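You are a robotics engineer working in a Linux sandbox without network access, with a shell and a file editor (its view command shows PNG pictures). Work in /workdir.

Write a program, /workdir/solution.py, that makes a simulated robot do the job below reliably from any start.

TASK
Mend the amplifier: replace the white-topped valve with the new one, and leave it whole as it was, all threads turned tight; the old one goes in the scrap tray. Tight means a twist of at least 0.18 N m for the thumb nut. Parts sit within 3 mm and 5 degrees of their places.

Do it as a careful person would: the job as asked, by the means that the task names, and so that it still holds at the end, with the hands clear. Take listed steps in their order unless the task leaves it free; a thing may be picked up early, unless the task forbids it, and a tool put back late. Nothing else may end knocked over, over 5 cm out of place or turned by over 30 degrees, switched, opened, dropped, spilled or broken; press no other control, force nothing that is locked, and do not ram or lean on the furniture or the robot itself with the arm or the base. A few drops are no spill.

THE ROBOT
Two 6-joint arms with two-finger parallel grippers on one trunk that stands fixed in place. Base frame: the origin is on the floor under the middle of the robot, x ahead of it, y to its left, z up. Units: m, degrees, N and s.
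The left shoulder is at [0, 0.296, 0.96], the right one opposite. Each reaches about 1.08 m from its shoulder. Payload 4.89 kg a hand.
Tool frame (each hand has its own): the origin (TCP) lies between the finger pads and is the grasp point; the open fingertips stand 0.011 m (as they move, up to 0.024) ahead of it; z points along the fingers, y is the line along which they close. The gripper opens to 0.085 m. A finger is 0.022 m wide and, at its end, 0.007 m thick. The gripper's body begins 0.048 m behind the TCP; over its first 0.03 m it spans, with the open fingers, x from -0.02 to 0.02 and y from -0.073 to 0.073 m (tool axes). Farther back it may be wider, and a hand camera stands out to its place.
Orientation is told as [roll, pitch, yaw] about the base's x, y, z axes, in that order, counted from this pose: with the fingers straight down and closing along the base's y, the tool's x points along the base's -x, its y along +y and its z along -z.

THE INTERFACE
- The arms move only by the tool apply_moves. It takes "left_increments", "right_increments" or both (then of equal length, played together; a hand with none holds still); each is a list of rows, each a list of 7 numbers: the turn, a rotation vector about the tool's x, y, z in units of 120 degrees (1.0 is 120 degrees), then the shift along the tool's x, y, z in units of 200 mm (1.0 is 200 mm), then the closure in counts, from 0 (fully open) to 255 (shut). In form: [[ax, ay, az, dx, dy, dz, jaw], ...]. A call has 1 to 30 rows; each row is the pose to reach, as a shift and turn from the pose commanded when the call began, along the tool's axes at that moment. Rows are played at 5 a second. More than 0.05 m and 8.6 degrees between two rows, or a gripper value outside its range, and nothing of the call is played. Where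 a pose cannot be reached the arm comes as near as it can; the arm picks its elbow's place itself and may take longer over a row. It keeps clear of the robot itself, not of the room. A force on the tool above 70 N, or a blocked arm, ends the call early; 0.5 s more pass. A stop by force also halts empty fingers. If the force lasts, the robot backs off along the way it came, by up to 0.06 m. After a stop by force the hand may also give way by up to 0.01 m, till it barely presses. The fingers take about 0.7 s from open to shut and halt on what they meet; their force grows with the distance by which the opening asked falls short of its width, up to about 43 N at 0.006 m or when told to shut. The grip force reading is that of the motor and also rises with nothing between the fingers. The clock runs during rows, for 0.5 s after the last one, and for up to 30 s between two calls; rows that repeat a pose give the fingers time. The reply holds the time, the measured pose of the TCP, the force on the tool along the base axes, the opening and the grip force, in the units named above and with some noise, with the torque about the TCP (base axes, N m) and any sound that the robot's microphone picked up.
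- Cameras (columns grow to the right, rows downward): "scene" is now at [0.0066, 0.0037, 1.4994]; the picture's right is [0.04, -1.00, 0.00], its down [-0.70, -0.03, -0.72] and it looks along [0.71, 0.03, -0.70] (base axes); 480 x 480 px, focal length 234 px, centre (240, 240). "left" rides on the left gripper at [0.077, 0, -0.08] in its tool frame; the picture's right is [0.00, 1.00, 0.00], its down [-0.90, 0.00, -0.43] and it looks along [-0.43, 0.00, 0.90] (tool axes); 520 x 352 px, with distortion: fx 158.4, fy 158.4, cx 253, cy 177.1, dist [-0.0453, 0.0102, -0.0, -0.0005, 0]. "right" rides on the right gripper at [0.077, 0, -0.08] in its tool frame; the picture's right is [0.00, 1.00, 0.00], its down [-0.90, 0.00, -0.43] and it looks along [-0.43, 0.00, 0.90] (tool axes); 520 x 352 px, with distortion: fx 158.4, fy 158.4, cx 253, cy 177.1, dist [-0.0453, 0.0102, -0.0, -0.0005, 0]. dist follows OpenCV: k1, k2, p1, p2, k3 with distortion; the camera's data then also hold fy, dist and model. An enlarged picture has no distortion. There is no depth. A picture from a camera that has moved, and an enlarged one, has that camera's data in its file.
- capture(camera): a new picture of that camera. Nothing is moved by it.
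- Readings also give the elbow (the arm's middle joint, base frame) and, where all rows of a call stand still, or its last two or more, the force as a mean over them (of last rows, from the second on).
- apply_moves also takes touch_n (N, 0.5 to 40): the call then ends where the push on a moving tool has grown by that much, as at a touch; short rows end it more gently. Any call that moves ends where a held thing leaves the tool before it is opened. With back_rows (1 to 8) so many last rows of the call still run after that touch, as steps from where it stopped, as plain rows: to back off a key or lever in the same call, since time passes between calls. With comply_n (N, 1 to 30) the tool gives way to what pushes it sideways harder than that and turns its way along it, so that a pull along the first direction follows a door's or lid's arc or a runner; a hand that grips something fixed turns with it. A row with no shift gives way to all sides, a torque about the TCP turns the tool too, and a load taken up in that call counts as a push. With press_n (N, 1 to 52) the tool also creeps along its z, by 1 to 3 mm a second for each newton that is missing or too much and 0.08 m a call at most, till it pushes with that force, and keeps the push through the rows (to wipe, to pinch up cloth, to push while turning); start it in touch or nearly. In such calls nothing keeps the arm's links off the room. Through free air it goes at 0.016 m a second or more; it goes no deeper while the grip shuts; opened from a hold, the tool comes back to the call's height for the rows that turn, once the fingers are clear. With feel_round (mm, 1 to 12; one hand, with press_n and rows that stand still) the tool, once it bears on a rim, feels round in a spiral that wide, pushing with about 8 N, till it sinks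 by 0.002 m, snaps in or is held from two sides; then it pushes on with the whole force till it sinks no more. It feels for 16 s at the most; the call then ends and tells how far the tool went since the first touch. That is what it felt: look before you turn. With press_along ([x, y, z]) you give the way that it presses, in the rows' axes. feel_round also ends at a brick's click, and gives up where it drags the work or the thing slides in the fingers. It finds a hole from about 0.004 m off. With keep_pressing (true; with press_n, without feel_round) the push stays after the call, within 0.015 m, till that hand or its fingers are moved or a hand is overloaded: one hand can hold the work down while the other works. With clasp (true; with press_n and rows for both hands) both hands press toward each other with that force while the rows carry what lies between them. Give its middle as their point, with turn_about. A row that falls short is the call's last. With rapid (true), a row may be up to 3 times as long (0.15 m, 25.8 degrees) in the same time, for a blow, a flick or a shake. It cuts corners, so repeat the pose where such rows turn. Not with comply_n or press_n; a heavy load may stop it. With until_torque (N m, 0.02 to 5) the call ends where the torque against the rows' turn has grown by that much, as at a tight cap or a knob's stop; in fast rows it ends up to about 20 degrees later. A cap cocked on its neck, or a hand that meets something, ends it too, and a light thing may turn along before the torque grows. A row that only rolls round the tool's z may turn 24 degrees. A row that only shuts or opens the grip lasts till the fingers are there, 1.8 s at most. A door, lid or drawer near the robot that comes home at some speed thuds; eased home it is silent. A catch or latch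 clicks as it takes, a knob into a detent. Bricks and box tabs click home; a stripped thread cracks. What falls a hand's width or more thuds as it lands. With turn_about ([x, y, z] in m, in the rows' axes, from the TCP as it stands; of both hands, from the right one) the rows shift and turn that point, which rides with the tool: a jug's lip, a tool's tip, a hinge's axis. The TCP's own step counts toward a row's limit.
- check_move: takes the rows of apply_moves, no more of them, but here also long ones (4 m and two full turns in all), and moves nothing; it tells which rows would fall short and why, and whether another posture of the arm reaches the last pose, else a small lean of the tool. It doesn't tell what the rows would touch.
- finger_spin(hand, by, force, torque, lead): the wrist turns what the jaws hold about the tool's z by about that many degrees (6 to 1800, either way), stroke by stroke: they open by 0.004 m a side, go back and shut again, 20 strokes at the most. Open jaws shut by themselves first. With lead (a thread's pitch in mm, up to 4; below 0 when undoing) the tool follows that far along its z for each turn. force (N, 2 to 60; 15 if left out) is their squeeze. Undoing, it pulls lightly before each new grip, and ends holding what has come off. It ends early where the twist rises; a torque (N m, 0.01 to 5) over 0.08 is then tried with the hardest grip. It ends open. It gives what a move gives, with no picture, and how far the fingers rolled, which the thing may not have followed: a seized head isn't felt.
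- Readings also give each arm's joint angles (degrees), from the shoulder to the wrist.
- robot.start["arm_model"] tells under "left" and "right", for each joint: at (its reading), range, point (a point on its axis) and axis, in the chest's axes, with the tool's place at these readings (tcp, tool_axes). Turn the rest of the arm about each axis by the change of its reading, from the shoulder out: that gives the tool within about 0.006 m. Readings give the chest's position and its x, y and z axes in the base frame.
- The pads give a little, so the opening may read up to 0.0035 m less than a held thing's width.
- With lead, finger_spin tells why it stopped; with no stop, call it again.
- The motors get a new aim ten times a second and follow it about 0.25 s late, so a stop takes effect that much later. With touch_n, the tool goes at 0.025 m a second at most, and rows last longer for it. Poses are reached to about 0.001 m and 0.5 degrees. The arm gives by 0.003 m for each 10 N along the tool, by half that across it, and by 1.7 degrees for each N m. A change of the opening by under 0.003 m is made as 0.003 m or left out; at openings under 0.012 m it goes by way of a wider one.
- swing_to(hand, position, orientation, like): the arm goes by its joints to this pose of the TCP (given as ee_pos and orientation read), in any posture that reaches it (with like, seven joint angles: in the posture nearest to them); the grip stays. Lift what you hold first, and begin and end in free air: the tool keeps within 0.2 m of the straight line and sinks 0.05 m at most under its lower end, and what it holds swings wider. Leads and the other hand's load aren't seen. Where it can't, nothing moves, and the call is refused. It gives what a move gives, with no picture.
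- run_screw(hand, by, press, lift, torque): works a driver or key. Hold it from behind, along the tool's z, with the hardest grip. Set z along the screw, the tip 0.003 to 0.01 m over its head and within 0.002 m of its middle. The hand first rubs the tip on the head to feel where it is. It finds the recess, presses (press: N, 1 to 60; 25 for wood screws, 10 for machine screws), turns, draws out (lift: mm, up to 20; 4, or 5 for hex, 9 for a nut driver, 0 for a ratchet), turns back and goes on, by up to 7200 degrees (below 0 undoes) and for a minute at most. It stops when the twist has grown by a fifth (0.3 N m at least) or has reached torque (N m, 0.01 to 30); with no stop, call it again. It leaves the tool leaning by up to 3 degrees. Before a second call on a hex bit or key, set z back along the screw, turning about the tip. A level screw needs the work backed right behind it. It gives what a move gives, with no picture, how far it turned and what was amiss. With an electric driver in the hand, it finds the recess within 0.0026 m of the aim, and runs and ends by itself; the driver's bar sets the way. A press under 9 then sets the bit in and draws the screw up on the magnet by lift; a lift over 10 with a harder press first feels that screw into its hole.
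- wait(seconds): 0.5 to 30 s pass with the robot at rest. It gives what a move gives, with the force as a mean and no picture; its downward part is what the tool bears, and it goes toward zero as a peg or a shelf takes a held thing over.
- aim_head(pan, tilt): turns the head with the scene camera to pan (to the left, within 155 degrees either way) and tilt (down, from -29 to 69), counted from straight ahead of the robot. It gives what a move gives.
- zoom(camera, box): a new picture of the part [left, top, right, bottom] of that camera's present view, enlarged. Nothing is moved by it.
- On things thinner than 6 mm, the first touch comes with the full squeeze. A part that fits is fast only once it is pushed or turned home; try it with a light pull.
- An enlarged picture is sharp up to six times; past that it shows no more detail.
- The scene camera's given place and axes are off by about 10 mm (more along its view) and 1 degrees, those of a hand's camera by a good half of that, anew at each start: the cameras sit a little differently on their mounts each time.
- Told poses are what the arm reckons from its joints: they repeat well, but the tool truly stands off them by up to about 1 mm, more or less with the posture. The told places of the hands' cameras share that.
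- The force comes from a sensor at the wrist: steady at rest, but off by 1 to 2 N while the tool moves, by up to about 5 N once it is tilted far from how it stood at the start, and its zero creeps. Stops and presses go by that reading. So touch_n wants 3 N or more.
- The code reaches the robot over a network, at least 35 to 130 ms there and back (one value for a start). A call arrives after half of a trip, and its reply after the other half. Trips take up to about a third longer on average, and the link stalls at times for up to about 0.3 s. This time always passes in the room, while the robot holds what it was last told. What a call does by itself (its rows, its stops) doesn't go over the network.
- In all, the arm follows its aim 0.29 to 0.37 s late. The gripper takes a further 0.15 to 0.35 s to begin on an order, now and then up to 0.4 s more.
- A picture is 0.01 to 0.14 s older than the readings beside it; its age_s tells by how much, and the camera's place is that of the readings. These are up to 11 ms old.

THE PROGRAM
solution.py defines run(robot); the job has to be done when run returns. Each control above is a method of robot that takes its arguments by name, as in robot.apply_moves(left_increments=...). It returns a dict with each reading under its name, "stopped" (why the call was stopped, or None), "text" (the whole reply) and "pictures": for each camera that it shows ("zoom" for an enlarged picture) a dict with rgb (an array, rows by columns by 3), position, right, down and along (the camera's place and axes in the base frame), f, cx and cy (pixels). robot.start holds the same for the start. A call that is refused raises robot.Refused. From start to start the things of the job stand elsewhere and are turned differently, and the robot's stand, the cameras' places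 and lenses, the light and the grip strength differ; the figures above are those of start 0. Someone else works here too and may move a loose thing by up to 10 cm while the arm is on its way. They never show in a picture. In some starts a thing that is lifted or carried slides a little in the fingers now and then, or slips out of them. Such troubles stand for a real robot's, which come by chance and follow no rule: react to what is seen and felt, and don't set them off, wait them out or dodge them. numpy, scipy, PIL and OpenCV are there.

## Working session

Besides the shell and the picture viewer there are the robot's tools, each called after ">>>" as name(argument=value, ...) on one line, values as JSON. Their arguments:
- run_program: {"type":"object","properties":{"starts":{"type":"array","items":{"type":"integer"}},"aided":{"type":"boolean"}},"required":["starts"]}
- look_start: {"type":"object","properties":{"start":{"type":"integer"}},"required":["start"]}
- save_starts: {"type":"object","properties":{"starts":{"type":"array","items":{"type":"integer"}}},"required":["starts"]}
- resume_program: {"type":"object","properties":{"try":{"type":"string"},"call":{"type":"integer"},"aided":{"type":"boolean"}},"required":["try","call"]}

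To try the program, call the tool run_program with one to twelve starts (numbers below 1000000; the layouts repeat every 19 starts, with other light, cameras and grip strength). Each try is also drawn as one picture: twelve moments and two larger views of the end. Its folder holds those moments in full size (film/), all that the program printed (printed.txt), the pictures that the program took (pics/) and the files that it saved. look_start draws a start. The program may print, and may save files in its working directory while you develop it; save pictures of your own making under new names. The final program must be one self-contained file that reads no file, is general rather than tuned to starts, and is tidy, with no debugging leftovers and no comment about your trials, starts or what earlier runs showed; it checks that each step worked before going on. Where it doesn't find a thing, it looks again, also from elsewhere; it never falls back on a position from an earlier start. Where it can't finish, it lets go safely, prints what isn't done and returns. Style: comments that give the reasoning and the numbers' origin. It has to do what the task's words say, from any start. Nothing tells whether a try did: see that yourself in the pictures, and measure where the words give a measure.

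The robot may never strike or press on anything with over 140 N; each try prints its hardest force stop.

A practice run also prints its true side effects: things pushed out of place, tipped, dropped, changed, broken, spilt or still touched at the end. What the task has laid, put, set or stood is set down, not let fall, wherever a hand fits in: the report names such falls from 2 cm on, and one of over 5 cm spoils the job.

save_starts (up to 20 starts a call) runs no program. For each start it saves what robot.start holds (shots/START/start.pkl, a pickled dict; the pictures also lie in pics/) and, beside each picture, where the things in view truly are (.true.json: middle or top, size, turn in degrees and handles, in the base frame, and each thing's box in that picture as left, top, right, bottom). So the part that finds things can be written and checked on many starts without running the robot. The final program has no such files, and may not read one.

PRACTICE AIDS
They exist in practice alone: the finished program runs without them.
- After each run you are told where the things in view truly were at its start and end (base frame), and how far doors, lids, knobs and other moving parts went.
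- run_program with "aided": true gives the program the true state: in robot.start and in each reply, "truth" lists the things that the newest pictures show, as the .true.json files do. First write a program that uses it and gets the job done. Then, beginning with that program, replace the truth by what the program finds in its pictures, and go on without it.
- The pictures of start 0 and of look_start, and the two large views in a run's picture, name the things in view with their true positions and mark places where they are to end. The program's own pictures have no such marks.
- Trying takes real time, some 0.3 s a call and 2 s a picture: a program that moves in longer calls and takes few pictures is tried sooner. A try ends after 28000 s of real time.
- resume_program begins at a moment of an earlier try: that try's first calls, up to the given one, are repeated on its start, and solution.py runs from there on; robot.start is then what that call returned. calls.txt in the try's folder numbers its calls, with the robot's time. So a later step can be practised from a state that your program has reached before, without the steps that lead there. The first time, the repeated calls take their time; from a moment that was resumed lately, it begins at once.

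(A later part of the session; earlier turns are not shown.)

```bash
cd /workdir && ls && wc -l src/*.py && cat src/a_base.py src/b_shapes.py src/c_things.py
```

```text
aided1.py
build.py
dev.py
dump.py
ed.py
ex1.py
ex2.py
ex3.py
ex4.py
ex5.py
ex6.py
ex7.py
ex8.py
ex9.py
inj.py
lib0.py
lib1.py
mont.py
off.py
ortho.py
p1.py
pics
reach.py
runs
shots
show.py
solution.py
src
start0
t1.py
t2.py
v
   72 src/a_base.py
  142 src/b_shapes.py
  109 src/c_things.py
  239 src/d_vision.py
  230 src/e_arms.py
  660 src/f_job.py
 1452 total
from collections import namedtuple
from contextlib import suppress

import cv2
import numpy as np
from scipy.spatial.transform import Rotation

MM = 0.001
UP = np.array([0.0, 0.0, 1.0])
TOOL_DOWN = np.diag([-1.0, 1.0, -1.0])      # tool axes at orientation [0, 0, 0]


# ---------------------------------------------------------------- geometry

def turn(vector):
    """Rotation matrix of a rotation vector (radians)."""
    return cv2.Rodrigues(np.asarray(vector, float))[0]


def turn_of(matrix):
    """Rotation vector (radians) of a rotation matrix."""
    return Rotation.from_matrix(matrix).as_rotvec()


def heading(yaw):
    return np.array([np.cos(np.radians(yaw)), np.sin(np.radians(yaw)), 0.0])


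def bearing(vector):
    return np.degrees(np.arctan2(vector[1], vector[0]))


def wrap(angle, period=360):
    return (angle + period / 2) % period - period / 2


def span(a, b):
    """Distance between two points as seen from above."""
    return float(np.hypot(a[0] - b[0], a[1] - b[1]))


class Frame:
    """A rigid pose: axes R (as columns) and origin p."""

    def __init__(self, R, p):
        self.R, self.p = np.array(R, float), np.array(p, float)

    @staticmethod
    def standing(p, yaw):
        return Frame(turn(UP * np.radians(yaw)), p)

    def __call__(self, points):
        return np.asarray(points) @ self.R.T + self.p

    def __matmul__(self, other):
        return Frame(self.R @ other.R, self(other.p))

    @property
    def inverse(self):
        return Frame(self.R.T, -self.R.T @ self.p)

    @property
    def yaw(self):
        return bearing(self.R[:, 0])

    @property
    def tilt(self):
        return np.degrees(np.arccos(np.clip(self.R[2, 2], -1, 1)))

    def moved(self, shift=(0, 0, 0), rotation=(0, 0, 0)):
        """Shifted and turned about its own origin, both told in base axes."""
        return Frame(turn(rotation) @ self.R, self.p + shift)


# ---------------------------------------------------------------- shapes

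class Shape:
    """What a thing looks like: solids (to hide what is behind them), edges
    and coloured surface points.  It is described in mm and kept in m."""

    def __init__(self, pitch, grain=4, period=360):
        self.pitch = pitch                  # spacing of the edge points, mm
        self.grain = grain * MM             # the coarsest step with which a search still finds it
        self.period = period                # it looks the same when turned by this much (0: round)
        self.solids = []                    # (low corner, high corner, is an upright cylinder)
        self.rods = np.zeros((0, 4))        # points on cylinders' axes, with the radius
        self.lines = np.zeros((0, 6))       # edge points, with the tangent
        self.spots = np.zeros((0, 6))       # surface points, with the colour

    def edge(self, *corners):
        for a, b in zip(corners, corners[1:]):
            a, b = np.array(a, float), np.array(b, float)
            length = np.linalg.norm(b - a)
            n = max(1, round(length / self.pitch))
            points = a + (np.arange(n)[:, None] + 0.5) / n * (b - a)
            self.lines = np.r_[self.lines, np.c_[points * MM, np.tile((b - a) / length, (n, 1))]]
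        return self

    def ring(self, centre, radius, start=0, end=360, axes=((1, 0, 0), (0, 1, 0))):
        n = max(round((end - start) / 30), round(np.radians(end - start) * radius / self.pitch))
        u, v = np.array(axes, float)
        a = np.radians(start + (end - start) * (np.arange(n)[:, None] + 0.5) / n)
        points = centre + radius * (u * np.cos(a) + v * np.sin(a))
        self.lines = np.r_[self.lines, np.c_[points * MM, v * np.cos(a) - u * np.sin(a)]]
        return self

    def outline(self, x0, x1, y0, y1, z, corner=0):
        """A level rectangle, without its rounded corners."""
        for x in (x0, x1):
            self.edge((x, y0 + corner, z), (x, y1 - corner, z))
        for y in (y0, y1):
            self.edge((x0 + corner, y, z), (x1 - corner, y, z))
        return self

    def block(self, x0, x1, y0, y1, z0, z1, edges=True):
        self.solids.append((np.array([x0, y0, z0]) * MM, np.array([x1, y1, z1]) * MM, False))
        if edges:
            self.outline(x0, x1, y0, y1, z0, 2).outline(x0, x1, y0, y1, z1, 2)
            for x in (x0, x1):
                for y in (y0, y1):
                    self.edge((x, y, z0), (x, y, z1))
        return self

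    def rod(self, x, y, radius, z0, z1, edges=True):
        """An upright cylinder; its two outlines depend on where it is seen from."""
        lo, hi = np.array([x - radius, y - radius, z0]), np.array([x + radius, y + radius, z1])
        self.solids.append((lo * MM, hi * MM, True))
        if edges:
            n = max(2, round((z1 - z0) / self.pitch))
            heights = z0 + (z1 - z0) * (np.arange(n) + 0.5) / n
            self.rods = np.r_[self.rods, np.array([[x, y, z, radius] for z in heights]) * MM]
        return self

    def paint(self, colour, xs, ys, zs):
        points = np.stack(np.meshgrid(xs, ys, zs), -1).reshape(-1, 3)
        self.spots = np.r_[self.spots, np.c_[points * MM, np.tile(colour, (len(points), 1))]]
        return self

    def paint_round(self, colour, x, y, radius, zs, n=12):
        for a in np.arange(n) * 2 * np.pi / n:
            self.paint(colour, [x + radius * np.cos(a)], [y + radius * np.sin(a)], zs)
        return self

    def add(self, other, offset=(0, 0, 0)):
        offset = np.array(offset) * MM
        self.solids += [(lo + offset, hi + offset, rounded) for lo, hi, rounded in other.solids]
        for name in ("rods", "lines", "spots"):
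            rows = getattr(other, name)
            setattr(self, name, np.r_[getattr(self, name), np.c_[rows[:, :3] + offset, rows[:, 3:]]])
        return self

    def plain(self):
        """Without colours: for a thing in the hand's shade, before an unknown background."""
        self.spots = self.spots[:0]
        return self

    @property
    def bounds(self):
        return np.min([s[0] for s in self.solids], 0), np.max([s[1] for s in self.solids], 0)

    @property
    def middle(self):
        return np.mean(self.bounds, 0)

    @property
    def radius(self):
        return np.linalg.norm(np.subtract(*self.bounds)) / 2

    def distance(self, points):
        """How far the nearest of the points stays from the solids (each taken as a box)."""
        return min(np.linalg.norm(np.maximum(np.maximum(lo - points, points - hi), 0), axis=1).min()
                   for lo, hi, _ in self.solids)

    def edges(self, eye):
        """Points and tangents of all edges, for an eye given in the shape's frame."""
        parts, axis, radius = [self.lines], self.rods[:, :3], self.rods[:, 3:]
        dx, dy = (eye - axis).T[:2]
        half = np.arccos(np.minimum(radius[:, 0] / np.hypot(dx, dy), 1))
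        for a in (np.arctan2(dy, dx) - half, np.arctan2(dy, dx) + half):
            points = axis + radius * np.c_[np.cos(a), np.sin(a), 0 * a]
            parts.append(np.c_[points, np.tile(UP, (len(a), 1))][half > 0.8])    # none when seen end on
        rows = np.vstack(parts)
        return rows[:, :3], rows[:, 3:]

    def hides(self, eye, points):
        """Which points lie behind a solid.  The solids are taken 0.3 mm small,
        so that they do not hide their own surface."""
        lo, hi, rounded = (np.array(column) for column in zip(*self.solids))
        lo, hi, rays = lo + 0.3 * MM - eye, hi - 0.3 * MM - eye, (points - eye + 1e-12).T
        enter, leave = 0, 1
        for k in range(3):
            a, b = lo[:, k:k + 1] / rays[k], hi[:, k:k + 1] / rays[k]
            enter, leave = np.maximum(enter, np.minimum(a, b)), np.minimum(leave, np.maximum(a, b))
        axis, radius = (lo + hi)[rounded, :2] / 2, (hi - lo)[rounded, :1] / 2
        a, b = rays[0] ** 2 + rays[1] ** 2, axis @ rays[:2]
        root = np.sqrt(np.maximum(b * b - a * ((axis ** 2).sum(1, keepdims=True) - radius ** 2), 0))
        enter[rounded], leave[rounded] = np.maximum(enter[rounded], (b - root) / a), np.minimum(leave[rounded], (b + root) / a)
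        return (enter < leave).any(0)


def fingertip(gap):
    """How far the fingertips stand ahead of the TCP at an opening (found by touch)."""
    return float(np.interp(gap, [0.026, 0.035, 0.058, 0.085], [0.0247, 0.0241, 0.020, 0.0117]))


def gripper_shape(gap):
    """The pads, links and body, a little oversize: what the hand hides from its camera."""
    shape, half, tip = Shape(10), gap / 2 / MM, fingertip(gap) / MM
    for side in (-1, 1):
        for inner, outer, x, z0, z1 in ((half - 0.5, half + 11, 13, tip - 45, tip + 2),
                                        (half + 5, half + 19, 13, tip - 45, tip - 12),
                                        (half + 3, 80, 21, -90, tip - 30)):
            shape.block(-x, x, *sorted((side * inner, side * outer)), z0, z1, edges=False)
    return shape.block(-40, 40, -50, 50, -120, -55, edges=False)


# ---------------------------------------------------------------- the things
# Sizes were measured on calibrated pictures.  Every shape has its origin in the middle of
# its foot, x away from the person who faces it and z up.  Colours are as a lamp lights them.

WOOD, CREAM, GREY, BLACK = (205, 160, 100), (205, 195, 160), (62, 62, 60), (35, 33, 30)
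PANEL, RED, BRASS, KNURL = (90, 38, 22), (140, 32, 30), (225, 180, 60), (150, 100, 15)
YELLOW, WHITE = (190, 150, 20), (190, 180, 165)
FACING_FRONT = ((0, 1, 0), (0, 0, 1))       # the plane of a ring on a front wall

CHASSIS_TOP, POST_TOP = 0.055, 0.152        # over the bench
CAGE_WIDTH, CAGE_HEIGHT = 0.056, 0.086
NUT_WIDTH, NUT_HEIGHT = 0.026, 0.014
GLASS_WIDTH, VALVE_HEIGHT, PIN_LENGTH = 0.030, 0.092, 0.014
SOCKET_Y = 0.043                            # the sockets lie this far left and right of the post
HOLDER_TOP, TRAY_FLOOR = 0.022, 0.004


def nut_shape(ground=None):
    shape = Shape(2, grain=4, period=0).rod(0, 0, 13, 0, 14).ring((0, 0, 14), 13).ring((0, 0, 14), 3.2)
    shape.ring((0, 0, 0), 13).ring((0, 0, 0), 3.2)
    shape.paint_round(BRASS, 0, 0, 8, [14]).paint_round(KNURL, 0, 0, 13, [4, 10])
    return shape.paint_round(ground, 0, 0, 22, [0], 20) if ground else shape


def cage_shape(ground=None):
    shape = Shape(4, grain=8, period=180).block(-28, 28, -78, 78, 0, 86, edges=False).outline(-28, 28, -78, 78, 86, 4)
    for y in (-57, -43, -29, 29, 43, 57):   # the slots in the top
        shape.edge((-14, y - 4, 86), (14, y - 4, 86)).edge((-14, y + 4, 86), (14, y + 4, 86))
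        shape.ring((14, y, 86), 4, -60, 60).ring((-14, y, 86), 4, 120, 240)
    for side in (-1, 1):
        shape.edge((28 * side, -76, 0), (28 * side, 76, 0)).edge((-26, 78 * side, 0), (26, 78 * side, 0))
        shape.edge((28 * side, -78, 2), (28 * side, -78, 84)).edge((28 * side, 78, 2), (28 * side, 78, 84))
        shape.paint(GREY, [23 * side], np.linspace(-70, 70, 8), [86]).paint(GREY, [0], [18 * side, 70 * side], [86])
        shape.paint(BLACK, [28 * side], np.linspace(-70, 70, 8), [4, 74])
        shape.paint(BLACK, [-15, 15], [78 * side], [15, 45, 75])
        if ground:
            shape.paint(ground, [42 * side, 85 * side], np.linspace(-80, 80, 7), [0])
            shape.paint(ground, [-25, 0, 25], [92 * side, 110 * side], [0])
    return shape


def valve_base():
    """Base, key dot and the lower mica disc; heights count from the pins' tips."""
    shape = Shape(2, grain=4).rod(0, 0, 16, 14.5, 36).ring((0, 0, 14.5), 16).ring((0, 0, 36), 16)
    shape.ring((-16.3, 0, 26), 3, axes=FACING_FRONT).paint(YELLOW, [-16.2], [-1, 1], [25, 27])
    shape.paint_round(BLACK, 0, 0, 16, [18, 33], 16)
    return shape.rod(0, 0, 13, 36, 88, edges=False).ring((0, 0, 41), 13.2)


def valve_shape(cap=BLACK):
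    shape = valve_base().rod(0, 0, 15, 74, 82).paint_round(cap, 0, 0, 15, [79], 16)
    for y in (-6, 6):                       # the two fat pins are in front, under the dot
        shape.rod(-5.5, y, 2, 3, 14).ring((-5.5, y, 2), 1.9, 200, 340, FACING_FRONT)
    return shape.paint_round(BLACK, 0, 0, 13, [50, 60])


def holder_shape():
    shape = Shape(4, grain=4).block(-30, 30, -30, 30, 0, 22)
    return shape.paint_round(WOOD, 0, 0, 25, [22], 20).paint_round(WOOD, 0, 0, 50, [0], 12)


def tray_shape():
    shape = Shape(5, grain=10, period=180).outline(-67.5, 67.5, -50, 50, 30, 6).outline(-66, 66, -49, 49, 1, 8)
    shape.block(-66, 66, -49, 49, 0, 4, edges=False).paint(RED, np.linspace(-50, 50, 6), [-33, -11, 11, 33], [4])
    for side in (-1, 1):
        shape.block(*sorted((64.5 * side, 67.5 * side)), -50, 50, 0, 30, edges=False)
        shape.block(-67.5, 67.5, *sorted((47 * side, 50 * side)), 0, 30, edges=False)
        shape.paint(RED, np.linspace(-55, 55, 6), [47 * side, 50 * side], [18]).paint(RED, [64.5 * side], [-30, 0, 30], [18])
        shape.paint(WOOD, np.linspace(-60, 60, 7), [66 * side], [0]).paint(WOOD, [84 * side], [-40, -13, 13, 40], [0])
    return shape


def chassis_shape():
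    """The amplifier without valves, cage and nut; its origin lies under the post."""
    shape = Shape(5, grain=10).block(-40, 95, -124, 124, 8, 55, edges=False)
    shape.outline(-39.6, 94.4, -123.8, 123.8, 53.5, 6)
    shape.edge((-40.3, -116, 50.5), (-40.3, 116, 50.5)).edge((-40.3, -116, 12), (-40.3, 116, 12))
    shape.block(62.5, 84, 40, 110, 55, 104.5).block(62.5, 84, -110, -59, 55, 94.5)      # transformers
    shape.rod(73.5, -5, 13, 55, 99.5).ring((73.5, -5, 99.5), 13)                        # capacitor
    shape.rod(0, 0, 4, 55, 140).rod(0, 0, 3, 140, 152, edges=False)                     # post
    for y in (-20, 35):
        shape.block(-54, -40, y - 10, y + 10, 18, 38, edges=False)                      # knobs
    sockets = Shape(2.5)
    for y in (-43, 43):
        sockets.ring((0, y, 55.2), 18.5).ring((-21.2, y, 55), 2.4)
        for side in (-1, 1):
            sockets.ring((-5.5, y + 6 * side, 55.2), 2.7).ring((6, y + 5.6 * side, 55.2), 2.2)
    shape.paint(CREAM, [-25, 0, 25, 48], [-112, -95, 95, 112], [55]).paint(CREAM, [-34], np.linspace(-70, 70, 6), [55])
    shape.paint(PANEL, [-40], [-110, -60, -45, 5, 60, 75, 110], [20, 33]).paint(GREY, [73], [55, 75, 95], [104.5])
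    shape.paint(WOOD, [-75], np.linspace(-110, 110, 8), [0]).paint(WOOD, [-30, 10, 50], [-145, 145], [0])
    return shape.add(sockets)


def amplifier_shape(valves=(-1, 1), cage=False, nut=False):
    shape = chassis_shape()
    for side in valves:
        shape.add(valve_base(), (0, side * SOCKET_Y / MM, (CHASSIS_TOP - PIN_LENGTH) / MM))
    if cage:
        shape.add(cage_shape(), (0, 0, CHASSIS_TOP / MM))
    if nut:
        shape.add(nut_shape(), (0, 0, (CHASSIS_TOP + CAGE_HEIGHT) / MM))
    return shape


def spare_shape():
    """The new valve as it stands in its holder."""
    return holder_shape().add(valve_shape(), (0, 0, (HOLDER_TOP - PIN_LENGTH) / MM))
```

```bash
cd /workdir && cat src/d_vision.py
```

```text
# ---------------------------------------------------------------- vision

Fit = namedtuple("Fit", "pose quality")
Match = namedtuple("Match", "score pose")


def tones(rgb):
    """Brightness and two colour contrasts, as logarithms: another light or colour
    cast then only adds a constant.  Shade upsets the first, so it weighs less."""
    r, g, b = np.moveaxis(np.log(np.asarray(rgb, np.float32) + 20), -1, 0)
    return np.stack([(r + g + b) / 3, 2.5 * (r - g), 2.5 * (g - b)], -1)


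def sample(image, pixels, outside=cv2.BORDER_REPLICATE):
    return cv2.remap(image, np.ascontiguousarray(pixels, np.float32), None, cv2.INTER_LINEAR, borderMode=outside)


class View:
    """An undistorted picture, its camera, and what stands in front of that camera."""

    def __init__(self, picture, mount, screens=()):
        self.rgb = np.asarray(picture["rgb"], np.float32)
        self.f, self.centre = picture["f"], np.array([picture["cx"], picture["cy"]]) - 0.5
        axes = np.array([picture["right"], picture["down"], picture["along"]]).T
        self.told = Frame(Rotation.from_matrix(axes).as_matrix(), picture["position"])
        self.mount = mount                  # the camera's own error: shift and turn, shared by its views
        self.screens = list(screens)        # (shape, pose) of things that may be in the way
        self.size = np.array(self.rgb.shape[1::-1])
        self.smooth = cv2.GaussianBlur(self.rgb, (0, 0), 1.0)
        self.maps = {}

    @property
    def camera(self):
        return self.told @ Frame(turn(self.mount[3:]), self.mount[:3])

    def pixels(self, local):
        return self.centre + self.f * local[..., :2] / np.maximum(local[..., 2:], 1e-3)

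    def project(self, points):
        return self.pixels(self.camera.inverse(points))

    def within(self, pixels):
        return ((pixels > 3) & (pixels < self.size - 4)).all(-1)

    def unscreened(self, points):
        eye, clear = self.camera.p, np.ones(len(points), bool)
        for shape, pose in self.screens:
            clear &= ~shape.hides(pose.inverse(eye), pose.inverse(points))
        return clear

    def shows(self, points):
        return self.within(self.project(points)) & self.unscreened(points)

    def colours(self, points):
        return sample(self.smooth, self.project(points)[None])[0]

    def votes_for_brass(self, points):
        """1 where a point shows as brass, -1 where it shows otherwise, 0 where it is hidden.
        Brass is yellower (2.3 to 3) than wood (1.0), and not as red as the guitar's orange."""
        pixels = np.clip(self.project(points), 0, self.size - 1).astype(int)
        _, red, yellow = tones(self.smooth[pixels[:, 1], pixels[:, 0]]).T
        return self.shows(points) * np.where((yellow > 1.6) & (red < 0.55 * yellow), 1.0, -1.0)

    def facing_edges(self, shape, pose, most=None):
        """The edge points that the shape does not itself hide, with their normals in the picture."""
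        eye = pose.inverse(self.camera.p)
        points, tangents = shape.edges(eye)
        if most:
            points, tangents = (rows[::1 + len(rows) // most] for rows in (points, tangents))
        keep = ~shape.hides(eye, points)
        points, tangents = pose(points[keep]), tangents[keep] @ pose.R.T
        along = self.project(points + 1e-4 * tangents) - self.project(points)
        along /= np.linalg.norm(along, axis=1, keepdims=True) + 1e-12
        return points, along[:, ::-1] * [1, -1]

    def facing_spots(self, shape, pose):
        """The surface points that would also be seen from 10 degrees aside: those on a
        wall that is seen edge on would fall on the background at the least error."""
        camera = pose.inverse @ self.camera
        aside = 0.18 * np.linalg.norm(camera.p - shape.middle) * camera.R.T[:2]
        return shape.spots[~np.any([shape.hides(camera.p + d, shape.spots[:, :3]) for d in (*aside, *-aside)], 0)]

    def features(self, blur):
        """Blurred tones, and the edges' direction as (cos, sin) of the doubled angle,
        near 1 in size for any clear edge."""
        blur = float(np.clip(np.round(2 * blur) / 2, 1, 8))
        if blur not in self.maps:
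            tone = tones(cv2.GaussianBlur(self.rgb, (0, 0), blur))
            gy, gx = (2.5 * blur * g for g in np.gradient(tone, axis=(0, 1)))
            xx, yy, xy = (gx * gx).sum(-1), (gy * gy).sum(-1), (gx * gy).sum(-1)
            self.maps[blur] = tone, np.stack([xx - yy, 2 * xy], -1) / (xx + yy + 0.25 ** 2)[..., None]
        return self.maps[blur]

    def edge_offsets(self, points, normals, reach):
        """For each model point: how many pixels along its normal the picture has an edge,
        and how sure that is (0 to 1).  All edges near by vote, the nearer and clearer more."""
        steps = np.arange(-np.ceil(2.5 * reach) - 2, np.ceil(2.5 * reach) + 3)
        grid = self.project(points)[:, None] + steps[:, None] * normals[:, None]
        sideways = (normals[:, ::-1] * [1.5, -1.5])[:, None]
        profile = sum(sample(self.smooth, grid + k * sideways) for k in (-1, 0, 1)) / 3
        slope = np.linalg.norm(profile[:, 2:] - profile[:, :-2], axis=-1) / 2
        before, here, after = slope[:, :-2], slope[:, 1:-1], slope[:, 2:]
        offsets = steps[2:-2] + np.clip((before - after) / (2 * (before - 2 * here + after) - 1e-6), -1, 1)
        contrast = here / (profile[:, 2:-2].mean(-1) + 30)
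        clear = np.clip((contrast - 0.02) / 0.08, 0, 1) * ((here >= before) & (here > after))
        votes = clear * np.exp(-0.5 * (offsets / reach) ** 2)
        total = votes.sum(1)
        return (votes * offsets).sum(1) / (total + 1e-9), total / (total + 0.15)


def search(view, shape, poses, radius, step):
    """Slide the shape over a level square round each pose.  A place scores up to 1, half for
    edges that run the right way and half for colours that differ as the model's do."""
    ticks = np.arange(-round(radius / step), round(radius / step) + 1) * step
    shifts = np.stack(np.meshgrid(ticks, ticks, [0.0]), -1).reshape(-1, 3)
    camera, matches = view.camera, []
    slid = (shifts @ camera.R).astype(np.float32).T[:, :, None]

    def read(image, points, outside):
        x, y, z = camera.inverse(points).astype(np.float32).T[:, None] + slid
        scale = np.float32(view.f) / np.maximum(z, 1e-3)
        return cv2.remap(image, x * scale + float(view.centre[0]), y * scale + float(view.centre[1]),
                         cv2.INTER_LINEAR, borderMode=outside)

    for pose in poses:
        tone, direction = view.features(0.6 * step * view.f / np.linalg.norm(pose.p - camera.p))
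        points, normals = view.facing_edges(shape, pose, most=300 if radius > 0.02 else None)
        spots = view.facing_spots(shape, pose)
        if radius <= 0.02:                  # in a narrow search it is known what stays out of sight
            keep = view.shows(points)
            points, normals, spots = points[keep], normals[keep], spots[view.shows(pose(spots[:, :3]))]
        if len(points) < 15 or len(spots) < min(5, len(shape.spots)):
            continue
        doubled = np.c_[normals[:, 0] ** 2 - normals[:, 1] ** 2, 2 * normals.prod(1)].astype(np.float32)
        score = read(direction, points, cv2.BORDER_CONSTANT).reshape(len(shifts), -1) @ doubled.ravel() / len(points)
        if len(spots):
            seen, model = read(tone, pose(spots[:, :3]), cv2.BORDER_REPLICATE), tones(spots[:, 3:])
            sums, model = np.ones(len(spots), np.float32) @ seen, (model - model.mean(0)).ravel()
            seen = seen.reshape(len(shifts), -1)
            spread = np.einsum("gn,gn->g", seen, seen) - (sums ** 2).sum(1) / len(spots)
            score = score / 2 + seen @ model / (spread + model @ model + 0.01)
        else:
            score -= 0.15                   # edges alone match better by chance
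        matches.append(Match(float(score.max()), pose.moved(shifts[score.argmax()])))
    return sorted(matches, key=lambda match: -match.score)


def judge(view, shape, pose):
    """The score of one pose."""
    return max([0.0] + [match.score for match in search(view, shape, [pose], 0, 0.001)])


def locate(view, shape, guess, radius, swing):
    """The best pose within radius (m) and swing (degrees about the upright) of a guess:
    a coarse search, a fine one round its best three places, and then the edge fit."""
    def swung(pose, limit, step):
        n = int(np.ceil(limit / step))
        return [pose.moved(rotation=UP * np.radians(k * limit / max(n, 1))) for k in range(-n, n + 1)]

    step, swing = shape.grain, min(swing, shape.period / 2)
    angle = np.degrees(1.5 * step / shape.radius)
    tiles = int(np.ceil(radius / 0.11))     # what a thing shows of itself changes little over 0.1 m
    ticks = (np.arange(tiles) - (tiles - 1) / 2) * 2 * radius / tiles
    centres = [guess.moved((x, y, 0)) for x in ticks for y in ticks if np.hypot(x, y) <= radius]
    coarse = search(view, shape, [p for c in centres for p in swung(c, swing, angle)], radius / tiles, step)
    leads = []
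    for match in coarse:
        if len(leads) < 3 and all(span(match.pose.p, lead.p) > 3 * step for lead in leads):
            leads.append(match.pose)
    results = [Match(0.0, guess)]
    for lead in leads:
        for match in search(view, shape, swung(lead, min(swing, angle), angle / 3), step, step / 4)[:1]:
            pose = fit([view], shape, match.pose, ((0.01, 0.01, 0.001), (0, 0, min(swing, 10)))).pose
            results.append(Match(judge(view, shape, pose), pose))
    return max(results, key=lambda match: match.score)


def resolve(views, shape, guesses, radius):
    """The best pose of a thing that may lie any way: each guess is slid over each view,
    and the three most promising are then fitted to all views at once."""
    leads = [[search(view, shape, [guess], radius, shape.grain / 2) for view in views] for guess in guesses]
    leads = sorted(([matches[0] for matches in lead] for lead in leads if all(lead)),
                   key=lambda lead: -sum(match.score for match in lead))
    results = [Match(0.0, guesses[0])]
    for lead in leads[:3]:
        starts = [match.pose for match in lead]
        pose = fit(views, shape, starts[0], (0.01, 15), starts, reach=shape.grain / 2).pose
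        results.append(Match(np.mean([judge(view, shape, pose) for view in views]), pose))
    return max(results, key=lambda match: match.score)


def fit(views, shape, pose, freedom, starts=None, calibrate=False, reach=0.002):
    """Lay the shape's edges on those of the pictures (Gauss-Newton with a narrowing window).

    freedom: how far the pose may be off, along (m) and about (degrees) the base axes.
    With calibrate the camera's place on its mount is found as well; each view then begins at
    its own pose in starts, and may stray by what the arm's reckoning does (0.4 mm, 0.15 deg).
    The quality is the share of the visible edge points that found a picture edge."""
    def weights(shift, angle):
        return 1 / np.maximum(np.r_[np.broadcast_to(shift, 3), np.radians(np.broadcast_to(angle, 3))], 1e-7) ** 2

    prior = np.r_[weights(*freedom), weights(0.005, 0.6) if calibrate else weights(0, 0),
                  np.tile(weights(0.0004, 0.15) if calibrate else weights(0, 0), len(views))]
    state, first, mount = np.zeros(len(prior)), pose, views[0].mount
    for k, window in enumerate(np.geomspace(reach, 0.0004, 10)):
        normal, right, found = np.diag(prior), -prior * state, []
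        for i, view in enumerate(views):
            own = slice(12 + 6 * i, 18 + 6 * i)
            shown = pose.moved(state[own][:3], state[own][3:])
            measured_at = starts[i] if starts and k == 0 else shown
            points, normals = view.facing_edges(shape, measured_at)
            keep = view.shows(points)
            if keep.sum() < 8:
                continue
            points, normals, camera = points[keep], normals[keep], view.camera
            scale = view.f / np.linalg.norm(points.mean(0) - camera.p)
            offsets, sure = view.edge_offsets(points, normals, np.clip(window * scale, 1.2, 12))
            target = view.project(points) + offsets[:, None] * normals
            points = shown(measured_at.inverse(points))
            local = camera.inverse(points)
            misfit = ((target - view.pixels(local)) * normals).sum(1)
            by_local = np.c_[normals, -(normals * local[:, :2]).sum(1) / local[:, 2]] * view.f / local[:, 2:]
            by_shift = by_local @ camera.R.T
            jacobian = np.zeros((len(points), len(prior)))
            jacobian[:, :6] = jacobian[:, own] = np.c_[by_shift, np.cross(points - pose.p, by_shift)]
            jacobian[:, 6:12] = -np.c_[by_local, np.cross(local, by_local)]
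            weighted = jacobian.T * sure * min(1, 60 / len(points))    # neighbours share their errors
            normal, right = normal + weighted @ jacobian, right + weighted @ misfit
            found.append(sure.mean())
        if not found:
            return Fit(first, 0.0)
        change = np.linalg.solve(normal, right)
        state += change
        pose = first.moved(state[:3], state[3:6])
        if calibrate:
            mount += change[6:12]
    return Fit(pose, float(np.mean(found)))
```

```bash
cd /workdir && cat src/e_arms.py
```

```text
# ---------------------------------------------------------------- the robot

class Trouble(Exception):
    """A step cannot be finished."""


class Slipped(Exception):
    """The thing that was held has left the fingers."""


def tool_axes(orientation):
    return Rotation.from_euler("xyz", orientation, degrees=True).as_matrix() @ TOOL_DOWN


def orientation_of(tool):
    return Rotation.from_matrix(tool.R @ TOOL_DOWN).as_euler("xyz", degrees=True)


def hand_at(point, yaw, lean=0, ahead=0):
    """The tool pose that has the point so far ahead of the TCP.  With a lean the
    fingers point down and towards the heading yaw."""
    axes = tool_axes([0, -lean, yaw])
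    return Frame(axes, point - ahead * axes[:, 2])


def drawn_back(tool, distance):
    return tool.moved(-distance * tool.R[:, 2])


def at_height(tool, z):
    return tool.moved(UP * (z - tool.p[2]))


class Rig:
    """The robot's controls with its latest readings, and the head camera."""

    def __init__(self, robot):
        self.robot, self.readings = robot, robot.start
        self.head_picture, self.head_mount = robot.start["pictures"]["scene"], np.zeros(6)
        self.left, self.right = Arm(self, "left"), Arm(self, "right")

    def call(self, name, **arguments):
        try:
            reply = getattr(self.robot, name)(**arguments)
        except self.robot.Refused as refusal:
            raise Trouble(f"{name} was refused: {refusal}") from refusal
        if "left_ee_pos" in reply:
            self.readings = reply
        return reply

    def zoom(self, camera, whole, point, radius):
        """An enlarged picture of a ball round the point; whole tells the camera's present view."""
        local = np.array([whole["right"], whole["down"], whole["along"]]) @ (point - whole["position"])
        size, depth = np.array(whole["rgb"].shape[1::-1]), max(local[2], 0.03)
        centre = np.array([whole["cx"], whole["cy"]]) + whole["f"] * local[:2] / depth
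        half = size / 2 * np.clip(2 * whole["f"] * radius / depth / size[1], 1 / 6, 1)    # sharp up to 6 times
        centre = np.clip(centre, half, size - half)
        box = [int(round(x)) for x in (*(centre - half), *(centre + half))]
        return self.call("zoom", camera=camera, box=box)["pictures"]["zoom"]

    def look(self, point, radius):
        return View(self.zoom("scene", self.head_picture, point, radius), self.head_mount)

    def face(self, point):
        way = point - self.head_picture["position"]
        tilt = np.degrees(np.arctan2(-way[2], np.hypot(*way[:2])))
        self.call("aim_head", pan=float(bearing(way)), tilt=float(np.clip(tilt, 0, 65)))
        self.head_picture = self.call("capture", camera="scene")["pictures"]["scene"]


class Arm:
    """One arm with its gripper and camera.  Moves are checked on the arm's own model
    first, because a pose out of reach is not refused but silently missed."""

    MOVING = [0, 1, 3, 4, 5, 6]             # the third of the seven joint readings is a dummy

    def __init__(self, rig, side):
        self.rig, self.side = rig, side
        start, model = rig.readings, rig.readings["arm_model"][side]
        chest = Frame(np.array(start["chest axes"]).T, start["chest position"])
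        self.first_joints, self.first_tool = np.radians(model["at"])[self.MOVING], self.tool
        self.limits = np.radians(np.array(model["range"])[self.MOVING] + [5, -5])
        self.limits[2, 0] = np.radians(25)  # a straighter elbow hardly moves the tool any more
        self.pivots = chest(np.array(model["point"])[self.MOVING])
        self.axes = np.array(model["axis"])[self.MOVING] @ chest.R.T
        self.axes /= np.linalg.norm(self.axes, axis=1, keepdims=True)
        self.picture, self.mount, self.calibrated = start["pictures"][side], np.zeros(6), False
        self.jaw, self.load = 0.0, None     # load: the width of what is held

    def reading(self, name):
        return np.array(self.rig.readings[f"{self.side}_{name}"], float)

    @property
    def tool(self):
        return Frame(tool_axes(self.reading("orientation")), self.reading("ee_pos"))

    @property
    def joints(self):
        return np.radians(self.reading("joint angles"))[self.MOVING]

    @property
    def gap(self):
        return float(self.reading("finger_gap"))

    def look(self, point, radius, screens=()):
        moved = self.tool @ self.first_tool.inverse
        whole = dict(self.picture, position=moved(self.picture["position"]),
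                     **{axis: moved.R @ self.picture[axis] for axis in ("right", "down", "along")})
        screens = [(gripper_shape(self.gap), self.tool), *screens]
        return View(self.rig.zoom(self.side, whole, point, radius), self.mount, screens)

    def solve(self, tool, joints):
        """Joint angles for a tool pose, near the given ones; None where there are none."""
        for _ in range(25):
            R, t, pivots, axes = np.eye(3), np.zeros(3), [], []
            for pivot, axis, angle in zip(self.pivots, self.axes, joints - self.first_joints):
                pivots.append(R @ pivot + t)
                axes.append(R @ axis)
                step = turn(axis * angle)
                R, t = R @ step, t + R @ (pivot - step @ pivot)
            p = R @ self.first_tool.p + t
            error = np.r_[tool.p - p, 0.3 * turn_of(tool.R @ (R @ self.first_tool.R).T)]
            if np.abs(error).max() < 5e-4:
                return joints
            jacobian = np.c_[np.cross(axes, p - np.array(pivots)), 0.3 * np.array(axes)].T
            change = np.linalg.solve(jacobian.T @ jacobian + 1e-4 * np.eye(6), jacobian.T @ error)
            joints = np.clip(joints + change / max(1, np.abs(change).max() / 0.4), *self.limits.T)
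        return None

    def plan(self, targets, step=0.04, angle=8):
        """Tool poses, a row apart, in straight lines through the targets; None if out of reach.
        The yaw goes the long way round where the short one would overwind the wrist."""
        poses, joints = [self.tool], self.joints
        for target in targets:
            a = np.r_[poses[-1].p, orientation_of(poses[-1])]
            way = np.r_[target.p, orientation_of(target)] - a
            for way[5] in sorted(wrap(way[5]) + np.array([0, 360, -360]), key=abs):
                n = int(max(1, np.ceil(np.linalg.norm(way[:3]) / step), np.ceil(np.abs(way[3:]).sum() / angle)))
                leg = [Frame(tool_axes(c[3:]), c[:3]) for c in a + way * np.arange(1, n + 1)[:, None] / n]
                reached = joints
                for pose in leg:
                    reached = None if reached is None else self.solve(pose, reached)
                if reached is not None:
                    break
            else:
                return None
            poses, joints = poses + leg, reached
        return poses[1:]

    def reaches(self, *targets):
        return self.plan(targets, 0.15, 25) is not None

    def play(self, rows, **options):
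        """Rows of (turn in degrees, shift in m) in tool axes.  True if the call was stopped."""
        rows = [[*(np.array(row[:3]) / 120).tolist(), *(np.array(row[3:]) / 0.2).tolist(), self.jaw] for row in rows]
        reply = self.rig.call("apply_moves", **{self.side + "_increments": rows}, **options)
        if self.load and not self.holds(self.load):
            self.load = None
            raise Slipped
        return bool(reply["stopped"])

    def go(self, *targets, step=0.04, **options):
        """Move through the targets.  True if a touch (touch_n) ended the move.  Rows count from the
        commanded pose, which a load may have parted from the true one: a miss is made up once."""
        for targets in (targets, targets[-1:]):
            poses = self.plan(targets, step)
            if poses is None:
                raise Trouble(f"the {self.side} arm does not reach {np.round(targets[-1].p, 2)}")
            while poses:
                back, rows = self.tool.inverse, []
                while poses and len(rows) < 30 and (not rows or np.linalg.norm(rows[-1][:3]) < 168):
                    pose = back @ poses.pop(0)
                    rows.append([*np.degrees(turn_of(pose.R)), *pose.p])
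                if self.play(rows, **options):
                    if "touch_n" in options:
                        return True
                    raise Trouble(f"the {self.side} arm was stopped: {self.rig.readings['stopped']}")
            miss = np.linalg.norm(self.tool.p - targets[-1].p)
            if miss < 0.004:
                return False
            if abs(self.reading("ft_force")).max() > 10:
                break
        raise Trouble(f"the {self.side} arm fell short of {np.round(targets[-1].p, 2)}")

    def settle(self, target):
        """Poses are met to about 1 mm.  A small move takes out most of that; it asks
        for only 60 % of the miss, because the joints' play adds the rest."""
        miss = target.p - self.tool.p
        if np.linalg.norm(miss) > 0.0006:
            self.go(Frame(target.R, self.tool.p + 0.6 * miss), step=0.01)

    def lift(self, height, step=0.01, **options):
        return self.go(self.tool.moved(UP * height), step=step, **options)

    def feel_down(self, depth):
        """Lower until something bears the hand or its load.  False if nothing did."""
        return self.lift(-depth, step=0.002, touch_n=3.5)

    def press_down(self, force, rows=10, **options):
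        """Push for so many rows, then take the push off again: the arm gives 0.3 mm for each newton."""
        down = self.tool.R.T @ -UP
        self.play([[0] * 6] * rows, press_n=force, press_along=down.tolist(), **options)
        self.play([[0, 0, 0, *(-0.0003 * force * down)]])

    def open(self, gap):
        self.load = None
        if abs(gap - self.gap) > 0.002 or self.reading("gripper_force") > 5:
            self.jaw = float(np.clip((0.0853 - gap) / 0.000336, 0, 255))    # 0.336 mm a count
            self.play([[0] * 6])

    def close_on(self, width):
        """Ask for 9 mm less than the width, which gives the full grip force.  True if it is held."""
        self.open(width - 0.009)
        self.load = width if self.holds(width) else None
        return bool(self.load)

    def holds(self, width):
        return -0.0045 < self.gap - width < 0.003    # the pads give by up to 3.5 mm

    def roll(self, angle, advance=0, **options):
        """Turn about the tool's z (positive does a thread up) while advancing along it."""
        n = int(np.ceil(abs(angle) / 23.5 + 1e-6))
        return self.play([[0, 0, angle * k / n, 0, 0, advance * k / n] for k in range(1, n + 1)], **options)

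    def wind(self, wrist):
        """Roll until the last joint stands at this angle, counted like roll."""
        sense = np.sign(self.axes[5] @ self.first_tool.R[:, 2])
        self.roll(wrist - sense * np.degrees(self.joints[5]))
```

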